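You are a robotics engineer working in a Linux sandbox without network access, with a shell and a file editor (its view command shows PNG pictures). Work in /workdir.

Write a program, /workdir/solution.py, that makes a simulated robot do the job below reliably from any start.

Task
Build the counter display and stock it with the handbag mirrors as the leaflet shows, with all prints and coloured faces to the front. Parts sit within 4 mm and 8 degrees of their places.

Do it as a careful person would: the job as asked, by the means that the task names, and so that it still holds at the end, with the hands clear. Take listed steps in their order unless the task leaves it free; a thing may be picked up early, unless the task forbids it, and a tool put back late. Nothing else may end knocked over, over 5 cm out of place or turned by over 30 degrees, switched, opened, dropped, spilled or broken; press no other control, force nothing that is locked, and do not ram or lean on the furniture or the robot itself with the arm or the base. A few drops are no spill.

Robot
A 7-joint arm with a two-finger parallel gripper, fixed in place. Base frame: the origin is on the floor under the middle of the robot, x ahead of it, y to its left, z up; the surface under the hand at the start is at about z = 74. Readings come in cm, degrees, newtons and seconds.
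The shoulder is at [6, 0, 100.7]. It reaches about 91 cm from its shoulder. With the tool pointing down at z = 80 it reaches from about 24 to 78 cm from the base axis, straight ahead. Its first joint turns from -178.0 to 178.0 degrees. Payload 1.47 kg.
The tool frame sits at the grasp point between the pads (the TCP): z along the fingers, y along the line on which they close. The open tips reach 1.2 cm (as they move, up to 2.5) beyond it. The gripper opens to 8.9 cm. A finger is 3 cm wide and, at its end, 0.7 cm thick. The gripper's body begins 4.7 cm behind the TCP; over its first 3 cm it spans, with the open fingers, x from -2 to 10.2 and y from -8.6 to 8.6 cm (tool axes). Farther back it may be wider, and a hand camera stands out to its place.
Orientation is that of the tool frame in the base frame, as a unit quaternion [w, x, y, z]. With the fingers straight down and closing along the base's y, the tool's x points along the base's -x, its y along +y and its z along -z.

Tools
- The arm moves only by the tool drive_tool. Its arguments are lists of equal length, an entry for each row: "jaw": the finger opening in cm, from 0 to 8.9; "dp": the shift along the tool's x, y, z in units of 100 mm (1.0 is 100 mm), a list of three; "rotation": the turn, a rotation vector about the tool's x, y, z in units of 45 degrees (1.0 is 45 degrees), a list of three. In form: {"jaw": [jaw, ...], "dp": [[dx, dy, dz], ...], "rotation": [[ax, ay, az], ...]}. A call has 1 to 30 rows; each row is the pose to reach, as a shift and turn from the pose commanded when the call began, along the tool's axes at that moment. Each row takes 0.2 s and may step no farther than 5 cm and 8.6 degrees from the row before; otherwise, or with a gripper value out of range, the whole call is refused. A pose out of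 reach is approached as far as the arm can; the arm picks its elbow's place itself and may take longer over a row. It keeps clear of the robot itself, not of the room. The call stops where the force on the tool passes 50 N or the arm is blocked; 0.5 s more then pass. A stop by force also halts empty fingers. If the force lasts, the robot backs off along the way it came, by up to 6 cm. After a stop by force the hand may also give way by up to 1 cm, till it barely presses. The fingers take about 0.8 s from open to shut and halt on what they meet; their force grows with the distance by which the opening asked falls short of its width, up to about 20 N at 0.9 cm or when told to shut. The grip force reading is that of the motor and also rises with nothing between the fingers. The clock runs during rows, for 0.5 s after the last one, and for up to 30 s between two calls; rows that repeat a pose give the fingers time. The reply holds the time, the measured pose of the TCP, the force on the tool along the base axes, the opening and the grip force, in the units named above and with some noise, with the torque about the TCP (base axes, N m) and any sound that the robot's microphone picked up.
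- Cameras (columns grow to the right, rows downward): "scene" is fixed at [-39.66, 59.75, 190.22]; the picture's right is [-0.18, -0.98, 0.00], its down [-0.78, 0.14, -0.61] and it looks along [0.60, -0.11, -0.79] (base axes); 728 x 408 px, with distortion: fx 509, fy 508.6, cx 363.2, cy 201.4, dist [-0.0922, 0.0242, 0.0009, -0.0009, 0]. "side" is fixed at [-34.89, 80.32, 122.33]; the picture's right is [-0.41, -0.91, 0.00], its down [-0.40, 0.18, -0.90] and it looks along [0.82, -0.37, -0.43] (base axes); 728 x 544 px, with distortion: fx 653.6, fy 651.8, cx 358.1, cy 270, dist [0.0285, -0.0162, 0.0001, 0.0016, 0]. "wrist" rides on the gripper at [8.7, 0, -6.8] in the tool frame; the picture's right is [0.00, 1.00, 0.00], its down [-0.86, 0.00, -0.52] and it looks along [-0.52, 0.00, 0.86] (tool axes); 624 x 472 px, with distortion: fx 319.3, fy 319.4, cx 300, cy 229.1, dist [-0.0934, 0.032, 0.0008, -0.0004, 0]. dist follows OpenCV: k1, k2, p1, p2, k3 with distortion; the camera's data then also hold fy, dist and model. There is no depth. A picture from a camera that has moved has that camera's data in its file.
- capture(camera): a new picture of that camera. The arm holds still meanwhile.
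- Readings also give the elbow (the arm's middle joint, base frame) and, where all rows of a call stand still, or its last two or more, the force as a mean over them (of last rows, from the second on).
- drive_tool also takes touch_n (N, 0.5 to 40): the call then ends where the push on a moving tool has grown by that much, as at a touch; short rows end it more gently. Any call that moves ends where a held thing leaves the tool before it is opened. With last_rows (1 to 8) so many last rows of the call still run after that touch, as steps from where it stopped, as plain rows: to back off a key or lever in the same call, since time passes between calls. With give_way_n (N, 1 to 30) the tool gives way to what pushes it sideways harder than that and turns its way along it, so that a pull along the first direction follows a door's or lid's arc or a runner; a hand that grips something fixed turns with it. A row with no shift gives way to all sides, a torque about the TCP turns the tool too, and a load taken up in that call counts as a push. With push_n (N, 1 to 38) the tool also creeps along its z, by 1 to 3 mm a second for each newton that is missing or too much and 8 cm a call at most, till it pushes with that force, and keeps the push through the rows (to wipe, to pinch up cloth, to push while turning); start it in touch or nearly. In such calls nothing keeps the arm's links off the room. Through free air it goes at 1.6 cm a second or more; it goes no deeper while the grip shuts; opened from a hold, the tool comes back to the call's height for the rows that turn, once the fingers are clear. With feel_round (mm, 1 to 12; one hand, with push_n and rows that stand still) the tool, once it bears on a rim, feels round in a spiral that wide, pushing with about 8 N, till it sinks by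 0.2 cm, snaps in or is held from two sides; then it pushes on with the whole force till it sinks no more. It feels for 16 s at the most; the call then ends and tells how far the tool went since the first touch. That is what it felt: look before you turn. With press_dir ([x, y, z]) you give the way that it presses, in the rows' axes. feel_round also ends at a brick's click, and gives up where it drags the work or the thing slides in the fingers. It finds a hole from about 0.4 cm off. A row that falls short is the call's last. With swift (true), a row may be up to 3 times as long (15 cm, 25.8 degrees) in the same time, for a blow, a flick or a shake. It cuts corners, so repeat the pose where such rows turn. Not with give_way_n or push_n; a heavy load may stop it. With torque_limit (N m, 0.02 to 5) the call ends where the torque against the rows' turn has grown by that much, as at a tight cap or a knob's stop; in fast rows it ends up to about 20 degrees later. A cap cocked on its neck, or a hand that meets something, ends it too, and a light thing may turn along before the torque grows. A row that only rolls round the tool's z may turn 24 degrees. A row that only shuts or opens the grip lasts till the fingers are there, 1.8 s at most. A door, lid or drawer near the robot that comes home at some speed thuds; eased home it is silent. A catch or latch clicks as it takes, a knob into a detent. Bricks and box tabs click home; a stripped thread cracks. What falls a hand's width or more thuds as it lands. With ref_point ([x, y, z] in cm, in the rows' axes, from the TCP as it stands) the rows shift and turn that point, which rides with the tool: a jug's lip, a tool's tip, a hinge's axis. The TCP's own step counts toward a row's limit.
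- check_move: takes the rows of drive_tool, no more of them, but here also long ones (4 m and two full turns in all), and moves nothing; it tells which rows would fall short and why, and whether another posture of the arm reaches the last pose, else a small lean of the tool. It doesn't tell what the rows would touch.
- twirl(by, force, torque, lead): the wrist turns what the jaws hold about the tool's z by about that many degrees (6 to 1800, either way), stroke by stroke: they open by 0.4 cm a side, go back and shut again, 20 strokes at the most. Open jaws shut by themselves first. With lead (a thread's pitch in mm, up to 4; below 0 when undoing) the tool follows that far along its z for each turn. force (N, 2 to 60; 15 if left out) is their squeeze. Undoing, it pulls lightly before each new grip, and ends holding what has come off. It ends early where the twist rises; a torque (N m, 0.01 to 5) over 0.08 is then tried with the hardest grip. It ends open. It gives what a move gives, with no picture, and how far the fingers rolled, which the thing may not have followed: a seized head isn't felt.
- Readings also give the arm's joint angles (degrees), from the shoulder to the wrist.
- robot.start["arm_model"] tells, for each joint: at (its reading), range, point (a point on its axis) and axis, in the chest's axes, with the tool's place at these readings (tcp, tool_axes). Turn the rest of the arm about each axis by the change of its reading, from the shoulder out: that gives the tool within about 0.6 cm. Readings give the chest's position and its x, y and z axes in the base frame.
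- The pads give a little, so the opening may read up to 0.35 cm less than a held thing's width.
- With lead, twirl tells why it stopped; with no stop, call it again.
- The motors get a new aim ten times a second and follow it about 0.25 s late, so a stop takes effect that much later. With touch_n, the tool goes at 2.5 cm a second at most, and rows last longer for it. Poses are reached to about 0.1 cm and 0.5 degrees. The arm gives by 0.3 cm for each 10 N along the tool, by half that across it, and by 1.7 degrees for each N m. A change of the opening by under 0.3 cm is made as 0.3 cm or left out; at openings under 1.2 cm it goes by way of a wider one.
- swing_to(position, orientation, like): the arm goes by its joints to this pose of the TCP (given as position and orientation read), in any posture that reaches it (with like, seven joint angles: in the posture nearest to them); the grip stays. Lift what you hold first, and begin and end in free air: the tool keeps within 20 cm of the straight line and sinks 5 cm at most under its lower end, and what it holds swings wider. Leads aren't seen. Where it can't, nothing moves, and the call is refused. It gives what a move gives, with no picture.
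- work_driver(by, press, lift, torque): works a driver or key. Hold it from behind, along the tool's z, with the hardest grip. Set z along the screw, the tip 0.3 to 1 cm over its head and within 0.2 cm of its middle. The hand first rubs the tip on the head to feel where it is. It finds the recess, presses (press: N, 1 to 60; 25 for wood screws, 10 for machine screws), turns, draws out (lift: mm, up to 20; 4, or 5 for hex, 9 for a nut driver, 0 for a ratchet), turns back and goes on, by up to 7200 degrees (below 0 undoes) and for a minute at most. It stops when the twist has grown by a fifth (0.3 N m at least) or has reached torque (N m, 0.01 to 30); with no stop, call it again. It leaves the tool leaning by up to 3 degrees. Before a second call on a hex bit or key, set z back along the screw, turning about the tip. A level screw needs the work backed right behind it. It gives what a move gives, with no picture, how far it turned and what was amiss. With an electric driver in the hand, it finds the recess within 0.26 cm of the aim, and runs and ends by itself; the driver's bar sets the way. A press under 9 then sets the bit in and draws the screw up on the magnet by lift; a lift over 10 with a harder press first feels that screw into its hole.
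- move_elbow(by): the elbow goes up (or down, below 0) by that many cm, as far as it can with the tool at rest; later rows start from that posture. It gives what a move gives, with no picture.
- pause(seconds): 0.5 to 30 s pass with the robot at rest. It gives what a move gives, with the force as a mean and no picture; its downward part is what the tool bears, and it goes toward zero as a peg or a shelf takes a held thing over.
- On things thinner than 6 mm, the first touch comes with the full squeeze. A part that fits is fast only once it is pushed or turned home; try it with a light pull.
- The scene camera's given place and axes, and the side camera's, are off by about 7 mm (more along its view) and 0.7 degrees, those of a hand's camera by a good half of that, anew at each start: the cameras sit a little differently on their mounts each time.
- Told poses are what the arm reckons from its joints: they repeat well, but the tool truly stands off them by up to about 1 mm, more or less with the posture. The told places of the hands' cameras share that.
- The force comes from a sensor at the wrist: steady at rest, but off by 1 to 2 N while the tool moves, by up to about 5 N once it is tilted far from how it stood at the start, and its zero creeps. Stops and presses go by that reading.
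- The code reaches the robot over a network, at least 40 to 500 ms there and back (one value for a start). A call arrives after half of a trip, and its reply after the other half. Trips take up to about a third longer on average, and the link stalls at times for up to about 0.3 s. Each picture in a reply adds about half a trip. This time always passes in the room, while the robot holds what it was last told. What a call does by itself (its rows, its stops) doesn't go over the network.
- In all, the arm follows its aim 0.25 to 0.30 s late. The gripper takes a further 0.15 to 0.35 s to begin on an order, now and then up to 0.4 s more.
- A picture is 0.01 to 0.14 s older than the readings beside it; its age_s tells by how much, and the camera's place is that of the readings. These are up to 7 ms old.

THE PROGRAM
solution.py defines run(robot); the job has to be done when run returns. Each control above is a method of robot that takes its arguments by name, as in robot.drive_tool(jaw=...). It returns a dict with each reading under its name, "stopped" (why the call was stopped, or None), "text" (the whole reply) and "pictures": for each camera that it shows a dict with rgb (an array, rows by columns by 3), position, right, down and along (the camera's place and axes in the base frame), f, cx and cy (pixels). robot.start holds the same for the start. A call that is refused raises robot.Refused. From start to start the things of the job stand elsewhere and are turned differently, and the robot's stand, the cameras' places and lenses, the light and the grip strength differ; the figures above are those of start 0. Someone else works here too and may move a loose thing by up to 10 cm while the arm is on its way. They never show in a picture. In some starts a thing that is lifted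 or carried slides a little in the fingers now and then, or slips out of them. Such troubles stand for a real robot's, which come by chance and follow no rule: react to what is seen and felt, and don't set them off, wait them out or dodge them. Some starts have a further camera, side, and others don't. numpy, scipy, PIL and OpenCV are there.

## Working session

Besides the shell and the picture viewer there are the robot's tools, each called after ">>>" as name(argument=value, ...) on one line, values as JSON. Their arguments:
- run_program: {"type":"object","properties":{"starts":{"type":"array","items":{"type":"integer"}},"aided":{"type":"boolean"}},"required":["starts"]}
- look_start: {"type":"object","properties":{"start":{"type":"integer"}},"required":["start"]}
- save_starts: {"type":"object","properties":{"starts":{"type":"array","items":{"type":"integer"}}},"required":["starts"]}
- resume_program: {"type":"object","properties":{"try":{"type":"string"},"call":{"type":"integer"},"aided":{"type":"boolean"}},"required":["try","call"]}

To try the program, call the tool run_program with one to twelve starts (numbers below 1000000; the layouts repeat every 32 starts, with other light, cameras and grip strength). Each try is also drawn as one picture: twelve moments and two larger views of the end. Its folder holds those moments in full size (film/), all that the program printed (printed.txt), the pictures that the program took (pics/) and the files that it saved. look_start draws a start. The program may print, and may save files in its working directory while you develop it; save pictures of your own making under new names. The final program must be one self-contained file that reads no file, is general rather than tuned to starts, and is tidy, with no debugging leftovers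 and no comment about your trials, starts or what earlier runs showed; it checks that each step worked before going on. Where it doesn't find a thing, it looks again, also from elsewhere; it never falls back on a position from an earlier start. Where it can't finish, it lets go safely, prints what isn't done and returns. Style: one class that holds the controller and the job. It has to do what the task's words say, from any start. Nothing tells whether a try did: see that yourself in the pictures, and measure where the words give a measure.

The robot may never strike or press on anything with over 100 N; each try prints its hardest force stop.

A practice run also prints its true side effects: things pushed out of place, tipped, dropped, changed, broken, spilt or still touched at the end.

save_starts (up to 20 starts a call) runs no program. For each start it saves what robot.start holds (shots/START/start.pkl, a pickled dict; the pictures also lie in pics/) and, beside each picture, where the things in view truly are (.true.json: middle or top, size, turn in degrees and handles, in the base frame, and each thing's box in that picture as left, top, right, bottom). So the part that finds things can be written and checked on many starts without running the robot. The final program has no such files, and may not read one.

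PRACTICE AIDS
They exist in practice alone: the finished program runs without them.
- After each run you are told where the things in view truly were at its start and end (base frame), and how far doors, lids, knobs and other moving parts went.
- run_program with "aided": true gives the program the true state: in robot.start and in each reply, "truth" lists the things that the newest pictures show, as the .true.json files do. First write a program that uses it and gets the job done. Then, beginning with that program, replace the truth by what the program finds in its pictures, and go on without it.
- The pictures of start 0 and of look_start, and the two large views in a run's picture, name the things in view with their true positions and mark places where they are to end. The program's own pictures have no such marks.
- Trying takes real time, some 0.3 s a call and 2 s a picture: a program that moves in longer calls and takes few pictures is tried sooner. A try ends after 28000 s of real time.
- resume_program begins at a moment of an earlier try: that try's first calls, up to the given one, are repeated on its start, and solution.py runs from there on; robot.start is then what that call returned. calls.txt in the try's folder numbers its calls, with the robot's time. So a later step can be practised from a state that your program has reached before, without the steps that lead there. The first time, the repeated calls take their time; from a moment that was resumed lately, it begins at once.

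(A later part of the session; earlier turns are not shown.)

```bash
cd /workdir && sed -n 900,1380p dev/core.py
```

```text
    def vantage(self, target, azimuth, pitch, distance):
        """Tool pose from which the hand camera looks at the target, pitch degrees down."""
        tool = downward(azimuth, 58.84 - pitch)
        camera = tool @ MOUNT
        return frame(*(np.asarray(target) - camera[:3, 2] * distance - camera[:3, 3])) @ tool

    # ------------------------------------------------------------ finding things

    def overview(self, azimuths, radius=47.0):
        """Pictures from high above the counter, in these directions from the shoulder."""
        views = []
        for azimuth in azimuths:
            spot = apply(frame(*self.shoulder[:2], self.table, azimuth), [radius + 9, 0, 0])
            with suppress(NoWay):
                self.travel(self.vantage(spot, azimuth + 180, 100, 52))
                views.append(self.snap())
        return views or [self.snap()]

    def look_at(self, target, azimuth, pitch, distance):
        """A picture of the target from as near to the wished side as the arm can safely come; or None."""
        obstacles = self.obstacles()
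        for swing, steeper, farther in sorted(product((0, 20, -20, 45, -45), (0, 12, 25), (0, 6, 13)),
                                              key=lambda c: abs(c[0]) + 1.5 * c[1] + 3 * c[2]):
            tool = self.vantage(target, azimuth + swing, min(pitch + steeper, 100), distance + farther)
            if np.linalg.norm((tool[:3, 3] - self.shoulder)[:2]) < 68 and self.clearance([tool], obstacles) > 3.5:
                joints = self.posture(tool)
                if joints is not None and self.strain(joints) < 3 and self.link_clearance([joints], obstacles) > 3:
                    with suppress(NoWay):
                        self.travel(tool)
                        return self.snap()
        return None

    def look_round(self, target, distance, swing=0):
        """Pictures of the target from above and from three sides."""
        azimuth = heading(target - self.shoulder)
        views = [self.look_at(target, azimuth + swing + side, pitch, distance)
                 for side, pitch in ((-100, 62), (180, 85), (100, 62), (20, 60))]
        views = [view for view in views if view is not None]
        return views if len(views) > 1 else views + self.overview((azimuth - 15, azimuth + 15))

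    def colours_at(self, view, points, but=()):
        """Colours, taken against the counter, of those of the points that the view shows."""
        pixels, shown = self.project(view, points)
        shown &= ~hidden(points, self.camera(view)[:3, 3], self.blockers(view, but))
        columns, rows = np.round(pixels[shown]).astype(int).T
        return log_colour(view.linear[rows, columns]) - self.counter

    def read_counter(self, views, centre, reach):
        """Take the commonest near-grey colour on the counter round the centre as the reference for all colours."""
        points = np.c_[centre + self.random.uniform(-reach, reach, (4000, 2)), np.full(4000, self.table)]
        colours = np.vstack([self.colours_at(view, points) for view in views]) + self.counter
        near = (np.abs(colours[:, 1:]) < 0.4).all(1)
        for _ in range(5):
            self.counter = np.median(colours[near], 0)
            near = (np.abs(colours - self.counter) < (0.35, 0.08, 0.08)).all(1)

    def cues(self, thing, rest):
        """For each colour of the thing, as it lies in the given way: points that have it and points that do not."""
        if thing.kind in ("leaflet", "plan"):
            return [("white", *thing.model.probes)]
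        cues = []
        for colour, parts in LOOKS[thing.kind].items():
            boxes = rest @ thing.model.boxes[parts]
            low, high = corners(boxes).min((0, 1)), corners(boxes).max((0, 1))
            points = self.random.uniform(low - (2.5, 2.5, 0), high + (2.5, 2.5, 0), (20000, 3))
            layers = 1 if high[2] - low[2] < 3 or colour == "white" else 4
            points[:, 2] = high[2] - 0.15 - self.random.integers(layers, size=len(points)) * (high[2] - low[2]) / 5
            riders = [rest @ inv(self.pose(thing)) @ self.pose(t) @ t.model.boxes for t in self.family(thing)[1:]]
            if riders:
                points = points[~hidden(points, np.array([0, 0, 500.0]), np.concatenate(riders))]
            beside = within(points, grown(boxes, 2.0)) & ~within(points, grown(boxes, 0.7))
            cues.append((colour, points[within(points, boxes)][:90], points[beside][:90]))
        return cues

    def colour_map(self, views, colour, grid, heights):
        """For each height over the counter, how much of the colour the views show above the grid's points."""
        sums = {z: np.zeros((2, *grid.shape[:2]), np.float32) for z in heights}
        coarse, index = grid[::4, ::4], np.dstack(np.indices(grid.shape[:2], np.float32)[::-1] / 4)
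        for view in views:
            match = likeness(log_colour(view.linear) - self.counter, colour)
            image = np.dstack([match, np.ones(match.shape)]).astype(np.float32)
            for outline in self.project(view, corners(view.tool @ grown(hand_boxes(view.gap)[:10], 0.2)))[0]:
                cv2.fillConvexPoly(image, cv2.convexHull(outline.astype(np.int32)), (0, 0))
            for z, total in sums.items():
                pixels = self.project(view, np.dstack([coarse, np.full(coarse.shape[:2], self.table + z)]))[0]
                pixels = cv2.remap(pixels.astype(np.float32), index, None, cv2.INTER_LINEAR,
                                   borderMode=cv2.BORDER_REPLICATE)
                total += np.moveaxis(cv2.remap(image, pixels, None, cv2.INTER_LINEAR), 2, 0)
        return {z: match / (seen + 0.1) for z, (match, seen) in sums.items()}

    def propose(self, thing, views, rest, centre, radius, taken):
        """Poses near the centre, outside the taken boxes, where the pictures have the thing's colours and shape."""
        cues = self.cues(thing, rest)
        points = np.vstack([group for cue in cues for group in cue[1:]])
        margin, size = int(2 * np.linalg.norm(points[:, :2], axis=1).max()) + 2, int(4 * radius)
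        span = (np.arange(size + 2 * margin) - margin) / 2 - radius
        grid = np.stack(np.meshgrid(span + centre[0], span + centre[1], indexing="ij"), -1)
        probes = []
        for colour, inside, beside in cues:
            maps = self.colour_map(views, colour, grid, {*inside[:, 2], *beside[:, 2]})
            probes += [(maps[p[2]], sign / len(group) / len(cues))
                       for sign, group in ((1, inside), (-1, beside)) for p in group]
        best, best_yaw = np.zeros((2, size, size), np.float32)
        for yaw in range(0, 360, 5):
            score = np.zeros((size, size), np.float32)
            cells = np.round(2 * apply(turn("z", yaw), points)[:, :2]).astype(int) + margin
            for (i, j), (layer, weight) in zip(cells, probes):
                score += weight * layer[i:i + size, j:j + size]
            best_yaw[score > best] = yaw
            best = np.maximum(best, score)
        spots, found = grid[margin:-margin, margin:-margin], []
        best[np.abs(np.linalg.norm(spots - self.shoulder[:2], axis=2) - 60) > 42] = 0
        extent = np.maximum(np.abs(cues[0][1][:, :2]).max(0) * 0.6, 2.0)
        while len(found) < 8 and best.max() > max(0.1, 0.6 * found[0][0] if found else 0):
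            peak = np.unravel_index(best.argmax(), best.shape)
            place = frame(*spots[peak], self.table, best_yaw[peak])
            if gap_between(place @ rest @ thing.model.boxes, taken) > 0:
                found.append((best[peak], place @ rest))
            best[(np.abs((spots - spots[peak]) @ place[:2, :2]) < extent).all(2)] = 0
        return found

    def locate(self, thing, views):
        """Look for a thing that stands on the counter, away from all that is known; whether it was found.

        The base comes first, and gives a rough measure of the hand camera's place.
        """
        group, options = self.family(thing), []
        others = grown(self.obstacles(group + self.of_kind("sign rack") * (thing.kind == "header"))[:-1], -0.5)
        spread = (1.5 if thing.kind == "step" else 0.6, 0.6, 0.3 if thing.kind == "header" else 0.1, 0.3, 0.3, 2)
        for score, pose in self.propose(thing, views, np.eye(4), *WORKPLACE, others):
            for spin in (0, 180) if thing.kind in ("base", "parts rack", "sign rack") else (0,):
                thing.rel = pose @ turn("z", spin)
                fit = self.fit(group, views, spread)
                options.append((fit.share * min(1, fit.count / 60), score, fit.pose))
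        share, _, thing.rel = max(options, key=lambda o: o[0] + 0.5 * o[1], default=(0, 0, NOWHERE))
        if options and thing.kind == "base":
            fit = self.fit(group, views, (0.5, 0.5, 0.05, 0.1, 0.1, 1), calibrate=True)
            share, thing.rel = fit.share, fit.pose
        if share < 0.4:
            thing.rel = NOWHERE
        return share >= 0.4

    def calibrate(self, overview):
        """Measure the base, the counter's height and the hand camera's place from pictures all round the base."""
        middle = apply(self.pose(self.base), [0, 0, DECK])
        views = [self.look_at(middle, heading(middle - self.shoulder) + swing, pitch, 26)
                 for swing, pitch in ((-110, 60), (-170, 55), (100, 80), (30, 55))]
        views = [view for view in views if view is not None] + overview
        self.base.rel = self.fit([self.base], views, (0.4, 0.4, 0.3, 0.1, 0.1, 1), calibrate=True).pose
        fits = [self.fit([self.base], views, (0.05, 0.05, 0.05, 0.1, 0.1, 0.2), start=self.base.rel @ turn("z", spin))
                for spin in (0, 180)]
        self.base.rel = max(fits, key=lambda f: f.share).pose
        fit = self.fit([self.base], views, (0.1, 0.1, 0.2, 0.1, 0.1, 0.3), calibrate=True)
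        if fit.share < 0.6:
            raise Trouble("the base cannot be measured")
        self.base.rel, self.table = fit.pose, fit.pose[2, 3]

    def face_at(self, part, pose, views, names):
        """The named tint that the views show where the part's front would be in this pose; None if they miss it."""
        facing = [v for v in views if unit(self.camera(v)[:3, 3] - pose[:3, 3]) @ pose[:3, 1] < -0.2]
        spots = apply(pose, FRONTS[part.kind])
        colours = np.vstack([self.colours_at(v, spots, [part]) for v in facing] + [np.zeros((0, 3))])
        if len(colours) < 12:
            return None
        tint, count = colours[:, 1:].mean(0), None if part.lost else 1
        return min(names, key=lambda name: np.linalg.norm((tint - TINTS[name][:count]) * (2, 1), axis=1).min())

    def read_front(self, part, views):
        """Turn the part's model the way it faces and give a mirror its colour; whether the views show that."""
        names = (*MIRRORS, "mirror") if part.kind in MIRRORS else (part.kind, "blank")
        for spin in (0, 180):
            face = self.face_at(part, self.pose(part) @ turn("z", spin), views, names)
            if face == "blank":
                part.rel = part.rel @ turn("z", spin + 180)
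                return True
            if face in MODELS:
                part.kind, part.model, part.rel = face, MODELS[face], part.rel @ turn("z", spin)
                return True
        return False

    def read_fronts(self, parts):
        """Look at the parts from either side till it is clear which way each of them faces."""
        target = np.mean([apply(self.pose(part), [0, 0, 2.5]) for part in parts], 0)
        normal = self.pose(parts[0])[:3, 1]
        azimuth = heading(normal * np.sign(normal @ (target - self.shoulder)))
        views = []
        for spin, pitch in ((0, 55), (180, 55), (30, 45), (150, 65)):
            view = self.look_at(target, azimuth + spin, pitch, 26)
            if view is not None:
                self.refresh(self.root(parts[0]), view)
                views.append(view)
                parts = [part for part in parts if not self.read_front(part, views)]
            if not parts:
                return
        raise Trouble(f"the front of a {parts[0].kind} is not to be seen")

    def take_stock(self, views, optional):
        """Find everything that the job needs in the views, and the cards that stand in the way."""
        self.things, self.mount_error = [], np.eye(4)
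        self.read_counter(views, np.array([55, 5]), 25)
        for kind in ("base", "leaflet", "plan", "parts rack", "mirror rack", "sign rack", *["step"] * 3, "header"):
            thing = self.add(kind, NOWHERE)
            for part, rel in CONTENTS.get(kind, ()):
                self.add(part, rel, thing)
            if not self.locate(thing, views) and kind not in optional:
                raise Trouble(f"the {kind} is not to be seen")
            if kind == "base":
                self.base = thing
                self.read_counter(views, thing.rel[:2, 3] + 4 * unit(thing.rel[:2, 3]), 20)
        self.things = [t for t in self.things if t.rel is not NOWHERE]
        self.calibrate(views)
        standing = [t for t in self.things if t.on is None]
        for thing in standing[1:]:
            thing.rel = self.fit(self.family(thing), views, (0.3, 0.3, 0.1, 0.2, 0.2, 0.7)).pose
        self.area = np.array([t.rel[:2, 3] for t in standing])
        header, rack = self.of_kind("header")[0], self.of_kind("sign rack")[0]
        if apart(self.pose(header), self.pose(rack) @ HEADER_SLOT)[0] < 1.2:
            header.on, header.rel = rack, HEADER_SLOT
        for parts in (self.of_kind("ticket"), [header], self.of_kind(*MIRRORS)):
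            self.read_fronts(parts)

    def survey(self):
        """Take stock of the counter, from other places each time that something is missed; whether that worked."""
        self.glide(frame(z=10) @ self.aim)
        for azimuths, radius, optional in ((range(-55, 96, 30), 47, ()), (range(-70, 111, 30), 40, ()),
                                           (range(-62, 104, 27), 52, ("leaflet", "plan"))):
            try:
                self.take_stock(self.overview(azimuths, radius), optional)
                return True
            except (Trouble, self.robot.Refused) as trouble:
                print(f"Survey: {trouble}.")
        return False

    # ------------------------------------------------------------ keeping track

    def mislay(self, thing):
        """Note that a thing has to be looked for; till then it counts as standing at or under its last place."""
        thing.rel = thing.last = self.pose(thing)
        if thing.on is self.hand:
            thing.rel = frame(z=min(0, self.table + 2 - apply(thing.last, thing.model.hull)[:, 2].min())) @ thing.last
        thing.on, thing.lost, thing.searches = None, True, 0

    def lose(self, thing, why):
        self.mislay(thing)
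        raise Trouble(f"the {thing.kind} {why}")

    def refresh(self, thing, view):
        """Update the place of a thing that rests on the counter, with all that it carries."""
        fit = self.fit(self.family(thing), [view], (0.25, 0.25, 0.06, 0.15, 0.15, 1.0), frame(*self.middle(thing)))
< truncated lines 250-256 >
...place of a part within the play of its seat; False if the view shows that it is not there."""
        fit = self.fit(self.family(part), [view], PLAY)
        if fit.count >= 40 and fit.share > 0.45:
            self.put(part, fit.pose, part.on)
        return fit.count < 40 or fit.share >= part.least_share

    def stands_true(self, part, views):
        """Whether the part is seen where it was set, and fits no better a little way off; if it does, that is noted."""
        there, beside = (self.fit([part], views, spread, frame(*self.middle(part)))
                         for spread in (PLAY, (0.3, 0.3, 0.3, 1.5, 1.5, 2.5)))
        if there.count < 60 or there.share > max(0.3, beside.share - 0.27):
            return True
        self.put(part, beside.pose, part.on)
        return False

    def track(self, thing, view, shaded=False):
        """Check that a thing is in its place, and update that; shaded by the fingers, it may be too faint to tell."""
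        self.refresh(self.root(thing), view)
        if thing.on is not None and not self.refine(thing, view) and not shaded:
            self.lose(thing, "is not in its place")

    def check_hold(self, part, view, margin=0.15):
        """Measure how the part lies in the fingers: as before or, if that fits better by the margin, slid or swung.

        A post can slide far along its length, and only its ends show that.
        """
        pinch, is_post = self.grip.pinch, part.kind == "post"
        lean, twisting = heading(-self.tool[2, [2, 0]]) / (1 if is_post else 2), 4 if part.kind in MIRRORS else 0.5
        down = pinch @ turn("y", lean)
        sliding = (0.03 + 0.5 * abs(np.sin(lean * DEG)), 0.08, 0.45, 0.3 + 0.3 * twisting, 1.0, twisting)
        before = part.rel if apart(part.rel, self.hold)[0] > 0.6 else self.hold
        best = self.fit([part], [view], (0.02, 0.08, 0.015, 0.4, 0.2, 0.5), pinch, before)
        margin = min(margin, 0.05 if part.loose and best.share < 0.7 else 0.1 if is_post else 0.15)
        slid = max((self.fit([part], [view], sliding, down, down @ frame(z=drop) @ inv(down) @ self.hold)
                    for drop in ((0.6, 1.6, 2.6) if is_post else (0.6,))), key=lambda fit: fit.share)
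        best = slid if slid.share > best.share + margin else best
        if best.share < 0.55 or part.loose:
            swung = self.fit([part], [view], (0.3, 0.1, 0.3, 0.7, 9, 1.0), pinch, self.hold)
            best = swung if swung.share > best.share + margin else best
        part.rel = best.pose
        return best.count < 40 or best.share > 0.35

    # ------------------------------------------------------------ looking for what is lost

    def new_edges(self, view, kind, blurs):
        """Edge maps without the edges that the hand and the known things account for; those on the cards count less."""
        known, printed = np.zeros((2, *view.rgb.shape[:2]), np.uint8)
        for patch in self.project(view, corners(view.tool @ grown(hand_boxes(view.gap)[:10], 0.1)))[0]:
            cv2.fillConvexPoly(known, cv2.convexHull(patch.astype(np.int32)), 1)
        for thing in self.known():
            pose = view.tool @ thing.rel if thing.on is self.hand else self.pose(thing)
            boxes = np.concatenate([pose @ grown(thing.model.boxes, -0.015), self.blockers(view, [thing])])
            seen = self.outline(view, moved(pose, thing.model.edges), boxes)
            along = seen.normals @ [[0, 5], [-5, 0]]
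            dashes = np.stack([seen.pixels - along, seen.pixels + along], 1)
            cv2.polylines(known, dashes.round().astype(np.int32), False, 1, 4)
            if thing.kind not in RESTS:
                face = np.mgrid[-1:1:30j, -1:0, -1:1:30j].reshape(3, -1).T
                pixels, shown = self.project(view, apply(pose @ thing.model.boxes[0], face), -60)
                if shown.any():
                    cv2.fillConvexPoly(printed, cv2.convexHull(pixels[shown].astype(np.int32)), 1)
        layers, crest = self.edge_layers(view, 25)
        layers *= (crest & (known == 0)) * (1 - 0.6 * printed)
        if kind == "post":
            layers *= 0.3 + 0.7 * cv2.dilate(likeness(log_colour(view.linear) - self.counter, "brass"), np.ones((7, 7)))
        maps = np.empty((len(blurs), *layers.shape), np.float16)
        for (level, blur), (k, layer) in product(enumerate(blurs), enumerate(layers)):
            wide = cv2.dilate(layer, cv2.getStructuringElement(cv2.MORPH_ELLIPSE, (2 * blur - 1,) * 2))
            maps[level, k] = cv2.GaussianBlur(wide, (0, 0), 0.8 * blur) - 0.7 * cv2.blur(wide, (8 * blur + 21,) * 2)
        return maps

    def evidence(self, views, maps, edges, turns, places, balance):
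        """How well the edges lie on the maps in each pose; balance discounts finds that all run one way."""
        scores = np.zeros(len(turns))
        for first in range(0, len(turns), 3000):
            some = slice(first, first + 3000)
            points, tangents = (edges[:, k:k + 3] @ turns[some].transpose(0, 2, 1) for k in (0, 3))
            points += places[some, None]
            for view, layers in zip(views, maps):
                camera = self.camera(view)
                normals = unit(np.cross(tangents, points - camera[:3, 3]))
                pixels, shown = self.project(view, points + edges[:, 6:] * normals)
                angles = np.arctan2(normals @ camera[:3, 1], normals @ camera[:3, 0])
                layer = np.round(angles / (np.pi / 8)).astype(int) % 8
                spots = (pixels * shown[..., None] + 0.5).astype(int)
                found = (layers[layer, spots[..., 1], spots[..., 0]] * shown).astype(np.float32)
                one_way = np.abs((found * np.exp(0.25j * np.pi * np.arange(8))[layer]).mean(1))
                scores[some] += found.mean(1) - balance * one_way
        return scores

    def tumbled(self, part, views, centre, radius):
        """Poses near the centre in which the part, lying or leaning anyhow, explains edges that nothing else does."""
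        random, n = self.random, int(min(50000 + 8000 * radius, 300000))
        hull, edges = part.model.hull - part.model.middle, moved(frame(*-part.model.middle), part.model.edges)
        size = np.linalg.norm(hull, axis=1).max()
        turns = Rotation.from_rotvec(random.normal(size=(n, 3)) * random.choice([0, 0.15, 0.5], (n, 1)))
        turns = turns * Rotation.create_group("O")[random.integers(24, size=n)]
        turns = (Rotation.from_rotvec(random.uniform(0, 2 * np.pi, (n, 1)) * [0, 0, 1]) * turns).as_matrix()
        places = np.c_[centre[:2] + random.normal(0, radius / 2, (n, 2)), np.full(n, self.table)]
        toppled = slice(n // 3)
        falls = random.normal(0, (0.8, 0.8, 0.2), places[toppled].shape)
        turns[toppled] = Rotation.from_rotvec(falls).as_matrix() @ part.rel[:3, :3]
        places[toppled, :2] = (places[toppled] + 2 * centre)[:, :2] / 3
        places[toppled, :2] += (radius > 4) * size / 2 * np.cross(falls, [0, 0, 1])[:, :2]
        feet = places + random.normal(0, size / 3, (n, 3))
        others = np.concatenate([self.pose(t) @ t.model.boxes for t in self.known() if t.on is not self.hand])
        for other, top in zip(others, corners(others)[..., 2].max(1)):
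            feet[:, 2] = other[2, 3]
            borne = within(feet, other[None]) & (random.random(n) < (0.85 if top < self.table + 3 else 0.3))
            places[borne, 2] = np.maximum(places[borne, 2], top)
        places[:, 2] -= (turns[:, 2] @ hull.T).min(1)
        maps = [self.new_edges(view, part.kind, (round(1.3 * size), 3, 2, 1)) for view in views]
        balance = 0.0 if part.kind == "post" else 0.7
        for level, samples, keep, scatter in (
                (0, 30, 3000, 0.13 * size), (0, 50, 1500, 0.09 * size), (1, 50, 800, 0.35), (1, 60, 300, 0.25),
                (2, 80, 150, 0.15), (2, 100, 100, 0.1), (2, 100, 60, 0.06), (3, 150, 8, 0)):
            some = edges[random.permutation(len(edges))[:samples]]
            scores = self.evidence(views, [m[level] for m in maps], some, turns, places, balance)
            order = np.argsort(-scores)
            order = order[~within(places[order], others) & (places[order, 2] > self.table)]
            cells = np.c_[places / 1.2, turns[:, :, 1:].reshape(-1, 6) / 0.5].round()[order]
            order = order[np.sort(np.unique(cells, axis=0, return_index=True)[1])][:keep]
            turns, places = turns[order], places[order]
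            if scatter:
                parents = np.repeat(np.arange(len(order)), 12000 // keep)
                noise = random.normal(0, scatter, (len(parents), 6))
                nudges = Rotation.from_rotvec(noise[:, 3:] / levers(part.model)).as_matrix()
                turns = np.r_[turns, turns[parents] @ nudges]
                places = np.r_[places, places[parents] + noise[:, :3]]
        return [np.r_[np.c_[r, p - r @ part.model.middle], [[0, 0, 0, 1]]] for r, p in zip(turns, places)]

    def has_room(self, thing, pose):
        """Whether the thing can be there: neither sunk into the counter nor in the place of another."""
        others = [apply(self.pose(t), t.model.bulk) for t in self.known() if t is not thing]
        return apply(pose, thing.model.hull)[:, 2].min() > self.table - 1.2 and \
            np.linalg.norm(others - apply(pose, thing.model.bulk), axis=1).min() > 0.85

    def fit_guess(self, thing, views, pose, spread, hunt=True):
        """Fit a thing from a guess at its pose; the fit's weight grows with the edges found."""
        fit = self.fit(self.family(thing), views, spread, frame(*apply(pose, thing.model.middle)), pose, hunt=hunt)
        if thing.kind == "post":
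            colours = np.vstack([self.colours_at(view, apply(fit.pose, BRASS), [thing]) for view in views])
            fit.share += 0.35 * likeness(colours, "brass").sum() / (len(colours) + 1) - 0.11
        fit.share *= self.has_room(thing, fit.pose)
        fit.weight = (fit.share - 0.3) * np.sqrt(fit.count)
        return fit

    def polish(self, thing, views, pose, tries):
        """The best of several fits that start close to the pose."""
        middle, spread = frame(*thing.model.middle), (0.3, 0.3, 0.3, 8, 8, 8)
        best = self.fit_guess(thing, views, pose, spread, False)
        for _ in range(tries):
            nudge = twist(self.random.normal(0, np.r_[0.1, 0.1, 0.1, 0.25 / levers(thing.model)]))
            fit = self.fit_guess(thing, views, best.pose @ middle @ nudge @ inv(middle), spread, False)
            best = max(best, fit, key=lambda f: f.weight)
        return best

    def settle(self, part, views, fit):
        """The fit of the part resting squarely on what is under it, if the views allow that; else the given fit."""
        pose, middle = fit.pose, apply(fit.pose, part.model.middle)
        rest = max(RESTS[part.kind], key=lambda r: r[2, :3] @ pose[2, :3])
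        others = np.concatenate([self.pose(t) @ t.model.boxes for t in self.known() if t.on is None])
        tops = [top for other, top in zip(others, corners(others)[..., 2].max(1))
                if within(np.array([[*middle[:2], other[2, 3]]]), other[None])[0]]
        flat = frame(*middle[:2], max([self.table] + tops), heading(pose[:3, :3] @ rest[0, :3])) @ rest
        if apart(flat, pose)[1] < 12 and abs(apply(flat, part.model.middle)[2] - middle[2]) < 0.5:
            square = self.fit_guess(part, views, flat, (0.15, 0.15, 0.06, 0.1, 0.1, 2))
            if square.share > fit.share - 0.04:
                return square
        return fit

    def search(self, thing, views, centre, radius):
        """The best fit of a lost thing: where it was, anywhere by its colours, or close by in any attitude."""
        guesses = [(pose, (0.2, 0.2, 0.15, 1, 1, 1)) for pose in (thing.rel, *thing.hints)]
        taken = grown(self.obstacles([t for t in self.things if self.root(t).lost])[:-1], -0.5)
        for rest in RESTS[thing.kind]:
            proposals = self.propose(thing, views, rest, centre[:2], radius + 2, taken)[:3]
            guesses += [(pose, (0.8, 0.8, 0.1, 0.3, 0.3, 2)) for _, pose in proposals]
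        if thing.kind in GRIPS:
            guesses += [(pose, (0.1, 0.1, 0.1, 1, 1, 1)) for pose in self.tumbled(thing, views, centre, radius)]
        return max((self.fit_guess(thing, views, *guess) for guess in guesses), key=lambda fit: fit.weight)

    def right_way_round(self, thing, views):
        """Of the thing's pose and its half turns, the fit that agrees best with edges, faces and how it stood."""
        pivot = frame(*thing.model.bulk if thing.kind in ("post", *MIRRORS) else thing.model.middle)
        flips = [pivot @ turn(axis, 180) @ inv(pivot) for axis in ("zxy" if thing.kind in GRIPS else "z")]
        starts = [thing.rel @ flip @ frame(z=slide) for flip in [np.eye(4)] + flips
                  for slide in ((0, 3, -3) if thing.kind == "post" else (0,))]
        fits = [self.fit_guess(thing, views, pose, (0.2, 0.2, 0.2, 1.5, 1.5, 1.5)) for pose in starts]
        fits = [self.polish(thing, views, fit.pose, 4) for fit in fits] if thing.kind in GRIPS else fits
        habit = 0.1 if thing.kind in ("ticket", "header", "mirror rack") else 0.01
        back = "mirror" if thing.kind in MIRRORS else "blank"

        def merit(fit):
            score = fit.weight / max(1, *(f.weight for f in fits))
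            score += habit * (np.trace(fit.pose[:3, :3].T @ thing.last[:3, :3]) + fit.pose[2, 2])
            for pose, due in ((fit.pose, thing.kind), (fit.pose @ flips[0], back)) if thing.kind in FRONTS else ():
                face = self.face_at(thing, pose, views, (thing.kind, back))
                score += 0 if face is None else 0.3 if face == due else -0.3
            return score

        fit = max(fits, key=merit)
        if thing.kind in GRIPS:
            fit = self.polish(thing, views, fit.pose, 15)
            if thing.kind == "post":
                fit.pose = fit.pose @ turn("z", heading(fit.pose[2, :2]) - 90)
            fit = self.settle(thing, views, fit)
        return fit

    def find(self, thing):
        """Look for a lost thing near its last place, then from other sides and farther off; whether it was found."""
        centre, ghost = np.r_[apply(thing.last, thing.model.middle)[:2], self.table + 1], thing.rel
        swing, thing.searches = 25 * thing.searches, thing.searches + 1
        sure, best = 0.45 if thing.kind == "mirror rack" else 0.62, None
        expected = thing.hints + [thing.last] * (not thing.loose)
        if not self.held:
            self.set_jaw(8.9)
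        self.take_reply(self.robot.pause(seconds=2))
        for radius, distance in ((12, 32), (22, 42), (WORKPLACE[1], None)):
            if distance is None:
                views = self.overview(range(swing - 70, 100, 30))
            else:
                views = self.look_round(centre, distance, swing + 4 * (radius - 12))
            fit = self.search(thing, views, centre, radius)
            if fit.share > 0.35:
                thing.rel = fit.pose
```

```bash
cd /workdir && sed -n 1380,1900p dev/core.py
```

```text
                thing.rel = fit.pose
                views = self.look_round(self.middle(thing), 18 + np.ptp(thing.model.hull, axis=0).max() / 2, swing - 30)
                thing.rel = self.search(thing, views, self.middle(thing), 3).pose
                fit = self.right_way_round(thing, views)
                if fit.count > 60 and fit.share > (best.share if best else sure - 0.06 - 0.04 * thing.searches):
                    best = fit
                thing.rel = best.pose if best else ghost
            if best and (best.share > sure or any(apart(best.pose, pose)[0] < 0.4 for pose in expected)):
                break
        if best:
            self.take_as_found(thing, best.pose)
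        else:
            thing.rel = NOWHERE if thing.kind in GRIPS else ghost
            print(f"The {thing.kind} is not to be found.")
        return best is not None

    def take_as_found(self, thing, pose):
        if apart(pose, thing.last)[0] < 0.3:
            thing.least_share *= 0.75
        thing.rel, thing.lost, thing.loose = pose, False, thing.kind in GRIPS

    # ------------------------------------------------------------ planning a move

    def seat_pose(self, seat):
        """Where the part is to stand, from the present places of the things that carry it."""
        poses = [self.pose(host.part) @ rel for host, rel in seat.hosts]
        if len(poses) == 1:
            return poses[0]
        left, right = (p[:3, 3] for p in poses)
        return frame(*(left + right) / 2, heading(right - left))

    def station(self, seat, spin, cost=0.0):
        """A place to set a part down; spin is its pose in the seat, give is how far the tips may seem to sink in."""
        return SimpleNamespace(name=seat.name, seat=seat, spin=spin, pose=self.seat_pose(seat) @ spin, wider=0.0,
                               cost=cost, give=0.0 if seat.depth else 0.2)

    def stances(self, part):
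        """Stations at which a part can be gripped; a header on the counter may be tipped by the fingers."""
        tippable = part.kind == "header" and part.on is None and part.rel[2, 2] > 0.9
        tips = (0, -26, -18, -10, 10, 18, 26) if tippable else (0,)
        spins = [frame(y=-0.6 * np.sign(tip)) @ turn("x", tip) @ frame(y=0.6 * np.sign(tip)) for tip in tips]
        give = part.loose * (0.2 + max(0, self.table - apply(self.pose(part), part.model.hull)[:, 2].min()))
        return [SimpleNamespace(name=id(part), seat=None, spin=spin, pose=self.pose(part) @ spin, wider=0.17 * abs(tip),
                                cost=bool(tip) + 0.05 * abs(tip), give=give) for tip, spin in zip(tips, spins)]

    def free_spots(self, part):
        """Name, place and bearer of the roomiest spots on the counter and, for a side, of the base's middle."""
        spots = [("deck", self.base.rel @ frame(z=DECK), self.base)] if part.kind == "side" else []
        points = self.random.dirichlet(np.full(len(self.area), 0.25), 400) @ self.area
        column, obstacles = box(-1, 1, -1, 1, 0, 20)[None], self.obstacles([part])[:-1]
        merit = np.array([gap_between(frame(*p, self.table) @ column, obstacles, 14) for p in points])
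        merit -= 0.3 * np.maximum(np.abs(np.linalg.norm(points - self.shoulder[:2], axis=1) - 48) - 8, 0)
        for k in range(5):
            point = points[merit.argmax()]
            merit[np.linalg.norm(points - point, axis=1) < 7] = -np.inf
            spots.append((f"spot {k}", frame(*point, self.table), None))
        return spots

    def stopovers(self, part):
        """Stations at which a part can be left for a new grip: free slots of its rack, and free spots."""
        def seat(name, host, rel, depth):
            return SimpleNamespace(name=name, hosts=[(SimpleNamespace(part=host), rel)], depth=depth)

        stations, as_it_is = [], grounded(part.model, self.pose(part))
        for rack in self.of_kind(*CONTENTS):
            for k, (kind, rel) in enumerate(CONTENTS[rack.kind]):
                if GRIPS[kind] is GRIPS[part.kind] and not rack.lost and \
                        gap_between(rack.rel @ rel @ part.model.solid, self.obstacles([part, rack])[:-1]) > 0.2:
                    depth = rack.model.hull[:, 2].max() - apply(rel, part.model.hull)[:, 2].min()
                    slot = seat(f"slot {k}", rack, rel, depth)
                    stations += [self.station(slot, turn("z", a), 1.0) for a in SYMMETRY.get(part.kind, (0, 180))]
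        for name, place, under in self.free_spots(part):
            ground, obstacles = seat(name, None, place, 0.0), self.obstacles([part, under])[:-1]
            for rest, yaw in product([*RESTS[part.kind], as_it_is], range(0, 360, 30)):
                extent = np.ptp(apply(rest, part.model.hull), axis=0)
                cost = 10 if rest is as_it_is else 0.5 * extent[2] / extent[:2].min()
                station = self.station(ground, turn("z", yaw) @ rest, cost)
                if gap_between(station.pose @ part.model.solid, obstacles) > 1.5:
                    stations.append(station)
        return stations

    def station_cost(self, part, station, grip, obstacles):
        """How hard it is to hold the part there with this grip, to come and go along the fingers, and to lift it."""
        tool, depth = station.pose @ grip.tool, DEPTH[part.kind]
        back, lifted, over = tool @ frame(z=-STANDOFF), frame(z=depth + 1.5) @ tool, frame(z=depth + 5) @ tool
        obstacles = frame(z=-station.give) @ obstacles
        room = min(self.clearance(between(tool, back, [0, 0.3, 0.6, 1]), obstacles, grip.opening + station.wider, []),
                   self.clearance([tool, lifted, frame(z=depth + 4) @ tool], obstacles, grip.width, []))
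        joints = self.posture(tool) if room > 0.02 else None
        if joints is None or any(self.inverse(pose, joints) is None for pose in (back, lifted)):
            return np.inf
        entry = back if station.seat is None else over
        if self.link_clearance([joints], obstacles) < 0.5 or self.posture(entry) is None:
            return np.inf
        cost = 0.5 * self.strain(joints) + 0.25 / (room + 0.05) + 2 * max(0, 0.5 - room)
        if part.kind == "post" and station.seat is not None:
            cost += hidden(apply(station.pose, [[0, 0, depth + 0.3]]), (tool @ MOUNT)[:3, 3], obstacles)[0]
        return cost

    @staticmethod
    def cheapest_way(costs, handling, starts, goals, moves):
        """Total cost and (station, grip) pairs, two a move, from one of the first stations to one of the last."""
        count = len(costs)
        spent, ways, best = np.where(np.arange(count) < starts, 0, np.inf), [[]] * count, (np.inf, [])
        for _ in range(moves):
            taking = spent[:, None] + costs
            leaving = taking.min(0) + handling + costs
            sources, spent = taking.argmin(0), leaving.min(1)
            ways = [ways[sources[g]] + [(sources[g], g), (s, g)] for s, g in enumerate(leaving.argmin(1))]
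            goal = count - goals + spent[-goals:].argmin()
            best = min(best, (spent[goal], ways[goal]))
            spent = spent + 5
            spent[:starts] = spent[-goals:] = np.inf
        return best

    def plan_move(self, part, goals, stopovers=()):
        """The first move of the cheapest way to bring the part to one of the goals; or None.

        Each station's cost is guessed at first, and worked out only when it lies on the way that looks best.
        """
        grips, starts, obstacles = GRIPS[part.kind], self.stances(part), self.obstacles([part])
        stations = [*starts, *stopovers, *goals]
        poses = np.array([station.pose for station in stations])
        hands = [corners(grip.tool @ hand_boxes(grip.width)).reshape(-1, 3) for grip in grips]
        lowest = np.array([(poses[:, 2, :3] @ hand.T).min(1) for hand in hands]).T
        lowest += [[s.pose[2, 3] + s.give] for s in stations]
        upward = poses[:, 2, :3] @ np.array([grip.tool[:3, 2] for grip in grips]).T
        rough = 5 * (1 + upward) + [[s.cost + self.setbacks[s.name, id(g)] for g in grips] for s in stations]
        rough[(upward > 0.1) | (lowest < self.table)] = np.inf
        costs, settled = rough + np.where(lowest < self.table + 0.4, 1.0, 0.15), np.zeros(rough.shape, bool)
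        if part is self.held:
            costs[0], settled[0] = [0 if grip is self.grip else np.inf for grip in grips], True
        handling = np.array([grip.cost for grip in grips])
        for _ in range(4000):
            total, way = self.cheapest_way(costs, handling, len(starts), len(goals), 4 if stopovers else 1)
            if total == np.inf:
                break
            unsettled = [pair for pair in way if not settled[pair]]
            if not unsettled:
                (start, g), (end, _) = way[:2]
                return SimpleNamespace(part=part, grip=grips[g], start=stations[start], end=stations[end], cost=total)
            for s, g in unsettled:
                costs[s, g] = rough[s, g] + self.station_cost(part, stations[s], grips[g], obstacles)
                settled[s, g] = True
                if costs[s, g] == np.inf:
                    break
        return None

    def plan_for(self, seat):
        """The next move towards filling the seat: with the part in the hand, else with a loose one, else with any."""
        goals = [self.station(seat, turn("z", a)) for a in SYMMETRY.get(seat.kind, [0])]
        spare = [self.held] if self.held else self.spare(seat.kind)
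        first = [part for part in spare if part.loose and self.setbacks[id(part), seat.name] < 4]
        for parts in (first, [part for part in spare if not any(part is f for f in first)]):
            moves = [move for part in parts if (move := self.plan_move(part, goals))]
            if not any(move.cost < 10 for move in moves):
                moves += [move for part in parts if (move := self.plan_move(part, goals, self.stopovers(part)))]
            if moves:
                return min(moves, key=lambda move: move.cost)
        return None

    def plan_drag(self, part):
        """Tool pose at which the shut fingers rest on the part, and the shift that takes it into the open; or None."""
        solid, obstacles = self.pose(part) @ part.model.solid, self.obstacles([part])
        walls = obstacles[corners(obstacles)[..., 2].max(1) > corners(solid)[..., 2].min() + 0.8]
        column = apply(self.pose(part), part.model.bulk) + np.outer(np.arange(10, -0.1, -0.05), [0, 0, 1])
        spot, fence = column[within(column, solid).argmax()], cv2.convexHull(self.area.astype(np.float32))

        def room(shift):
            return gap_between(frame(*shift) @ solid, walls, 5)

        def merit(shift):
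            end = (spot + shift)[:2]
            astray = max(0, -cv2.pointPolygonTest(fence, end.tolist(), True))
            awkward = max(0, abs(np.linalg.norm(end - self.shoulder[:2]) - 48) - 10)
            return room(shift) - 0.7 * astray - 0.4 * awkward - 0.05 * np.linalg.norm(shift)

        shifts = [apply(turn("z", a), [length, 0, 0]) for a in range(0, 360, 15) for length in (2.5, 5, 8, 12)]
        shifts = [s for s in shifts if all(room(s * k) > min(0.1, room(s * 0)) - 0.2 for k in np.linspace(0.1, 1, 10))]
        tools = [frame(*spot) @ downward(azimuth, tilt) @ frame(x=-1.52 * np.sign(tilt), z=-finger_reach(0))
                 for azimuth in range(0, 360, 30) for tilt in (0, 20, -20, 35, -35, -50)]
        postures = [(tool, joints) for tool in tools
                    if self.clearance([tool, tool @ frame(z=-STANDOFF)], obstacles, 0) > 0.2
                    and (joints := self.posture(tool)) is not None and self.link_clearance([joints], obstacles) > 0.5]
        postures.sort(key=lambda p: self.strain(p[1]) + 5 * p[0][2, 2])
        for shift, (tool, joints) in product(sorted(shifts, key=merit, reverse=True)[:20], postures):
            end = frame(*shift) @ tool
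            if self.clearance(between(tool, end, np.linspace(0, 1, 8)), obstacles, 0) > 0.2 and \
                    self.inverse(end, joints) is not None:
                return tool, shift
        return None

    def spare(self, kind):
        return [t for t in self.known() if t.kind == kind and not t.placed]

    # ------------------------------------------------------------ taking and placing

    def pick(self, move):
        """Take the part as planned and lift it out."""
        part, grip, opening = move.part, move.grip, move.grip.opening + move.start.wider

        def aim(shaded=False):
            self.track(part, self.snap(), shaded)
            return self.pose(part) @ move.start.spin @ grip.tool

        self.set_jaw(opening)
        self.travel(move.start.pose @ grip.tool @ frame(z=-STANDOFF))
        goal = aim()
        self.glide(goal @ frame(z=-STANDOFF + 2))
        free = self.glide(goal, 0.5, touch_n=6)
        if apart(self.tool, goal)[0] > (0.6 if free else 0.3):
            self.glide(goal @ frame(z=-STANDOFF))
            aim()
            if free:
                raise NoWay(f"the {part.kind} is out of reach")
            raise Trouble(f"the fingers met something beside the {part.kind}")
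        goal = aim(shaded=True)
        if part.loose and self.clearance([goal], self.obstacles([part]), grip.width) < 0.25:
            goal = self.skim(goal, finger_reach(grip.width) - finger_reach(opening))
        self.glide(goal, 1.0)
        self.set_jaw(0)
        if abs(self.gap - grip.width) > min(0.5, 0.6 * grip.width):
            self.let_go(opening)
            self.lose(part, "was missed by the fingers")
        offset = untwist(inv(self.tool @ grip.pinch) @ self.pose(part) @ move.start.spin @ grip.tool @ grip.pinch)
        part.hints, taken = [self.pose(part), move.end.pose], self.aim
        part.on, part.rel = self.hand, grip.pinch @ twist(offset * [1, 0, 1, 0, 1, 0]) @ inv(grip.tool @ grip.pinch)
        self.grip, self.hold = grip, part.rel
        lifted = self.glide(frame(z=DEPTH[part.kind] + 1.5) @ self.aim, 0.6)
        view = self.snap()
        if part.loose:
            self.hold = self.fit([part], [view], (0.1, 0.1, 0.1, 1.5, 3, 2.5), grip.pinch).pose
        if not (lifted and self.check_hold(part, view)):
            self.glide(taken, 0.3, touch_n=5)
            self.put(part, self.pose(part), None)
            self.let_go(opening)
            self.lose(part, "did not come up as it should")

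    def skim(self, goal, growth):
        """Feel for the ground under a low grip; the pose from which the tips, growing as they shut, just reach it."""
        self.glide(frame(z=0.3) @ goal, 1.0)
        return goal if self.glide(frame(z=-0.55 - growth) @ goal, 0.1, touch_n=2.5) else self.tool @ frame(z=-growth)

    def drag(self, part, tool, shift):
        """Slide the part along under the shut finger tips."""
        self.setbacks[id(part), "drag"] += 1
        self.set_jaw(0)
        self.travel(tool @ frame(z=-STANDOFF))
        if self.glide(frame(z=0.6) @ tool, 0.5, touch_n=5) and not self.glide(frame(z=-1.5) @ tool, 0.1, touch_n=4):
            self.glide(frame(*shift) @ self.aim, 0.4, push_n=7, press_dir=(-self.aim[2, :3]).tolist())
            part.rel = frame(*shift) @ part.rel
        self.glide(self.aim @ frame(z=-STANDOFF), 1.5)
        self.aim = self.tool
        self.lose(part, "had to be slid into the open")

    def let_go(self, opening):
        self.set_jaw(opening)
        self.glide(self.aim @ frame(z=-STANDOFF), 1.5)

    def insert(self, part, seat, spin):
        """Carry the part over its seat and lower it till it stands.

        After a first miss even a slight slide in the fingers is believed; then the seat is felt for all round.
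        """
        depth, hosts = seat.depth, [host.part for host, _ in seat.hosts if host.part is not None]

        def above(height):
            return self.seat_pose(seat) @ frame(z=height) @ spin @ inv(part.rel)

        def look(margin=0.15):
            view = self.snap()
            for host in hosts[:1]:
                self.refresh(self.root(host), view)
            for host in hosts:
                if host.on is not None:
                    self.refine(host, view)
            self.check_hold(part, view, margin)

        self.travel(above(depth + 5))
        look()
        self.glide(above(depth + 3.5))
        self.glide(above(depth + 0.7), 0.5, touch_n=8)
        for misses, offset in enumerate(SEARCH):
            look(0.02 if misses == 1 else 0.15)
            if apart(self.tool, above(depth + 0.7))[1] > 0.45:
                self.glide(above(depth + 0.7), 0.5, touch_n=8)
            across = self.tool[:3, 1]
            miss = (self.seat_pose(seat) @ spin - self.pose(part))[:3, 3]
            miss += offset[0] * np.cross([0, 0, 1], across) + offset[1] * across
            home = frame(*miss + (self.tool - self.aim)[:3, 3]) @ self.aim
            touched = not (self.glide(frame(z=depth + 0.4) @ home, 0.5, touch_n=8)
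                           and self.glide(frame(z=-0.8) @ home, 0.1, touch_n=5))
            short = (self.pose(part) - self.seat_pose(seat) @ spin)[2, 3]
            if not hosts or touched and short < min(1.2, max(0.45 * depth, depth - 0.55)):
                return
            self.glide(above(max(depth, short) + 0.7), 0.5)
        raise Trouble(f"the {part.kind} does not go in")

    def carrier(self, seat):
        return seat.hosts[0][0].part if len(seat.hosts) == 1 else self.base

    def set_down(self, move):
        """Set the held part down at the end of the move, and see that it stays there."""
        part, seat, spin = move.part, move.end.seat, move.end.spin
        part.hints = [part.hints[0], move.end.pose]
        self.insert(part, seat, spin)
        self.put(part, self.seat_pose(seat) @ spin, self.carrier(seat))
        part.loose = part.on is None
        self.let_go(move.grip.opening)
        view = self.snap()
        self.track(part, view)
        if not self.stands_true(part, [view]):
            self.lose(part, "stands beside its place")

    def claim(self, seat):
        """Count a part that stands in the seat as placed; whether there is one."""
        for part in self.spare(seat.kind):
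            offset, middle = inv(self.seat_pose(seat)) @ self.pose(part), frame(*part.model.middle)
            misses = [apart(turn("z", a) @ middle, offset @ middle) for a in SYMMETRY.get(seat.kind, [0])]
            distance, angle = min(misses, key=lambda miss: miss[1])
            if part is not self.held and distance < 0.35 and angle < 16 and offset[2, 2] > np.cos(6 * DEG):
                spin = turn("z", -heading(offset[:3, 0]) if seat.kind == "post" else 180 * (offset[0, 0] < 0))
                self.put(part, self.pose(part) @ spin, self.carrier(seat))
                seat.part, part.placed, part.loose = part, True, False
                return True
        return False

    def carry_out(self, move, seat):
        """Make the move; if it goes wrong, that grip and its like are less likely to be chosen there again."""
        station = move.start
        try:
            if not self.held:
                self.pick(move)
            station = move.end
            self.set_down(move)
        except (Trouble, self.robot.Refused) as trouble:
            if not self.base.lost:
                self.setbacks[id(move.part), seat.name] += 1
                for grip in GRIPS[move.part.kind] if move.part.loose else [move.grip]:
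                    if np.all(np.array(apart(grip.tool, move.grip.tool)) < (0.7, 12)):
                        self.setbacks[station.name, id(grip)] += 12 if self.held or isinstance(trouble, NoWay) else 2
            raise

    def advance(self, seat):
        """Move a part towards the seat, else look for one again, else slide one free; False if nothing can be done."""
        while self.in_the_way and not self.held:
            self.stow(self.in_the_way.pop())
        move = self.plan_for(seat)
        if move:
            self.carry_out(move, seat)
            return True
        for part in self.of_kind(seat.kind):
            if part.lost and part.searches < 3:
                self.find(part)
                return True
            if part.loose and not (part.lost or self.held) and self.setbacks[id(part), "drag"] < 4 and \
                    (way := self.plan_drag(part)):
                self.drag(part, *way)
        print(f"{seat.name.capitalize()}: there is no way to bring a {seat.kind}.")
        return False

    def fill(self, seat):
        """Bring a part to the seat, starting afresh after each mishap from how things stand then."""
        for attempt in range(14):
            try:
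                if attempt:
                    self.rise()
                for thing in [t for t in self.things if t.lost]:
                    if thing.searches < (1 if thing.kind in GRIPS else 3):
                        self.find(thing)
                if self.base.lost or self.claim(seat) or not self.advance(seat) or self.claim(seat):
                    break
            except (Trouble, self.robot.Refused) as trouble:
                print(f"{seat.name.capitalize()}: {trouble}.")
        if self.held:
            self.stow(self.held)

    def stow(self, part):
        """Put a part that has no place for now out of the way, from the hand or from the display."""
        for _ in range(4):
            move = not (part.lost or part.placed) and self.plan_move(part, self.stopovers(part))
            if not move:
                return
            try:
                self.rise()
                if not self.held:
                    self.pick(move)
                self.set_down(move)
                return
            except (Trouble, self.robot.Refused):
                self.setbacks[move.end.name, id(move.grip)] += 12

    # ------------------------------------------------------------ the whole job

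    def list_seats(self):
        """The leaflet's steps in their order: each part's name and kind, and where it stands on what."""
        def seat(name, kind, *hosts):
            return SimpleNamespace(name=name, kind=kind, hosts=hosts, depth=DEPTH[kind], part=None)

        base, hands = SimpleNamespace(part=self.base), (("left", -1), ("right", 1))
        sides = [seat(f"{name} side", "side", (base, frame(11.2 * s, 0, DECK + 0.1))) for name, s in hands]
        steps = {level: seat(f"{level} step", "step", *[(side, frame(0, y, z)) for side in sides])
                 for level, (y, z) in zip(("bottom", "middle", "top"), LEDGES)}
        posts = [seat(f"{name} post", "post", (base, frame(8.5 * s, 8, DECK - DEPTH["post"]))) for name, s in hands]
        signs = [seat("price ticket", "ticket", (base, frame(0, -8.2, DECK - DEPTH["ticket"]))),
                 seat("header sign", "header", *[(post, frame(z=16.3)) for post in posts])]
        rows = [[seat(f"{colour} mirror of the {level} row", colour, (steps[level], frame(x, 0, 0.6)))
                 for colour, x in zip(colours, (-6.7, 0, 6.7))] for level, colours in ROWS.items()]
        self.stages = [sides, list(steps.values()), posts, signs, *rows]
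        self.seats = sum(self.stages, [])

    def inspect(self):
        """Look the display over from all sides; a part that is out of place loses its seat, as do those on it."""
        views = self.look_round(apply(self.pose(self.base), [0, 0, 9]), 32)
        fit = self.fit(self.family(self.base), views, (0.2, 0.2, 0.1, 0.15, 0.15, 0.5))
        if fit.share < 0.35:
            self.lose(self.base, "is not where it was")
        self.base.rel = fit.pose
        for seat, part in [(seat, seat.part) for seat in self.seats if seat.part]:
            astray, unborne = not self.stands_true(part, views), not self.is_borne(seat)
            if astray or unborne:
                seat.part, part.placed = None, False
            if unborne:
                self.in_the_way.append(part)
            if astray:
                print(f"Inspection: the {seat.name} is not in its place.")
                self.mislay(part)

    @staticmethod
    def is_borne(seat):
        return all(host.part for host, _ in seat.hosts)

    def work_through(self, stages):
        """Fill the seats in their order, each twice if need be, and again while the inspection finds fault."""
        for _ in range(3):
            for seat in [seat for stage in stages for seat in 2 * stage]:
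                if seat.part is None and self.is_borne(seat) and not self.held:
                    self.fill(seat)
            try:
                if self.base.lost and not self.find(self.base):
                    return
                self.inspect()
                if all(seat.part for stage in stages for seat in stage):
                    return
            except (Trouble, self.robot.Refused) as trouble:
                print(f"Inspection: {trouble}.")

    def withdraw(self):
        """Take the hand up and away from the work."""
        try:
            self.rise()
            self.travel(frame(self.shoulder[0] + 32, 0, self.table + 42) @ downward(180))
        except (Trouble, self.robot.Refused) as trouble:
            print(f"Withdrawing: {trouble}.")

    def run(self):
        if self.survey():
            self.list_seats()
            self.work_through([stage for stage in self.stages if stage[0].kind not in MIRRORS])
            self.work_through(self.stages)
        self.withdraw()
        undone = [seat.name for seat in self.seats if seat.part is None] if self.seats else ["the whole display"]
        print(f"Not done: {', '.join(undone)}." if undone else "The display is built and stocked.")


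def run(robot):
    DisplayBuilder(robot).run()
```

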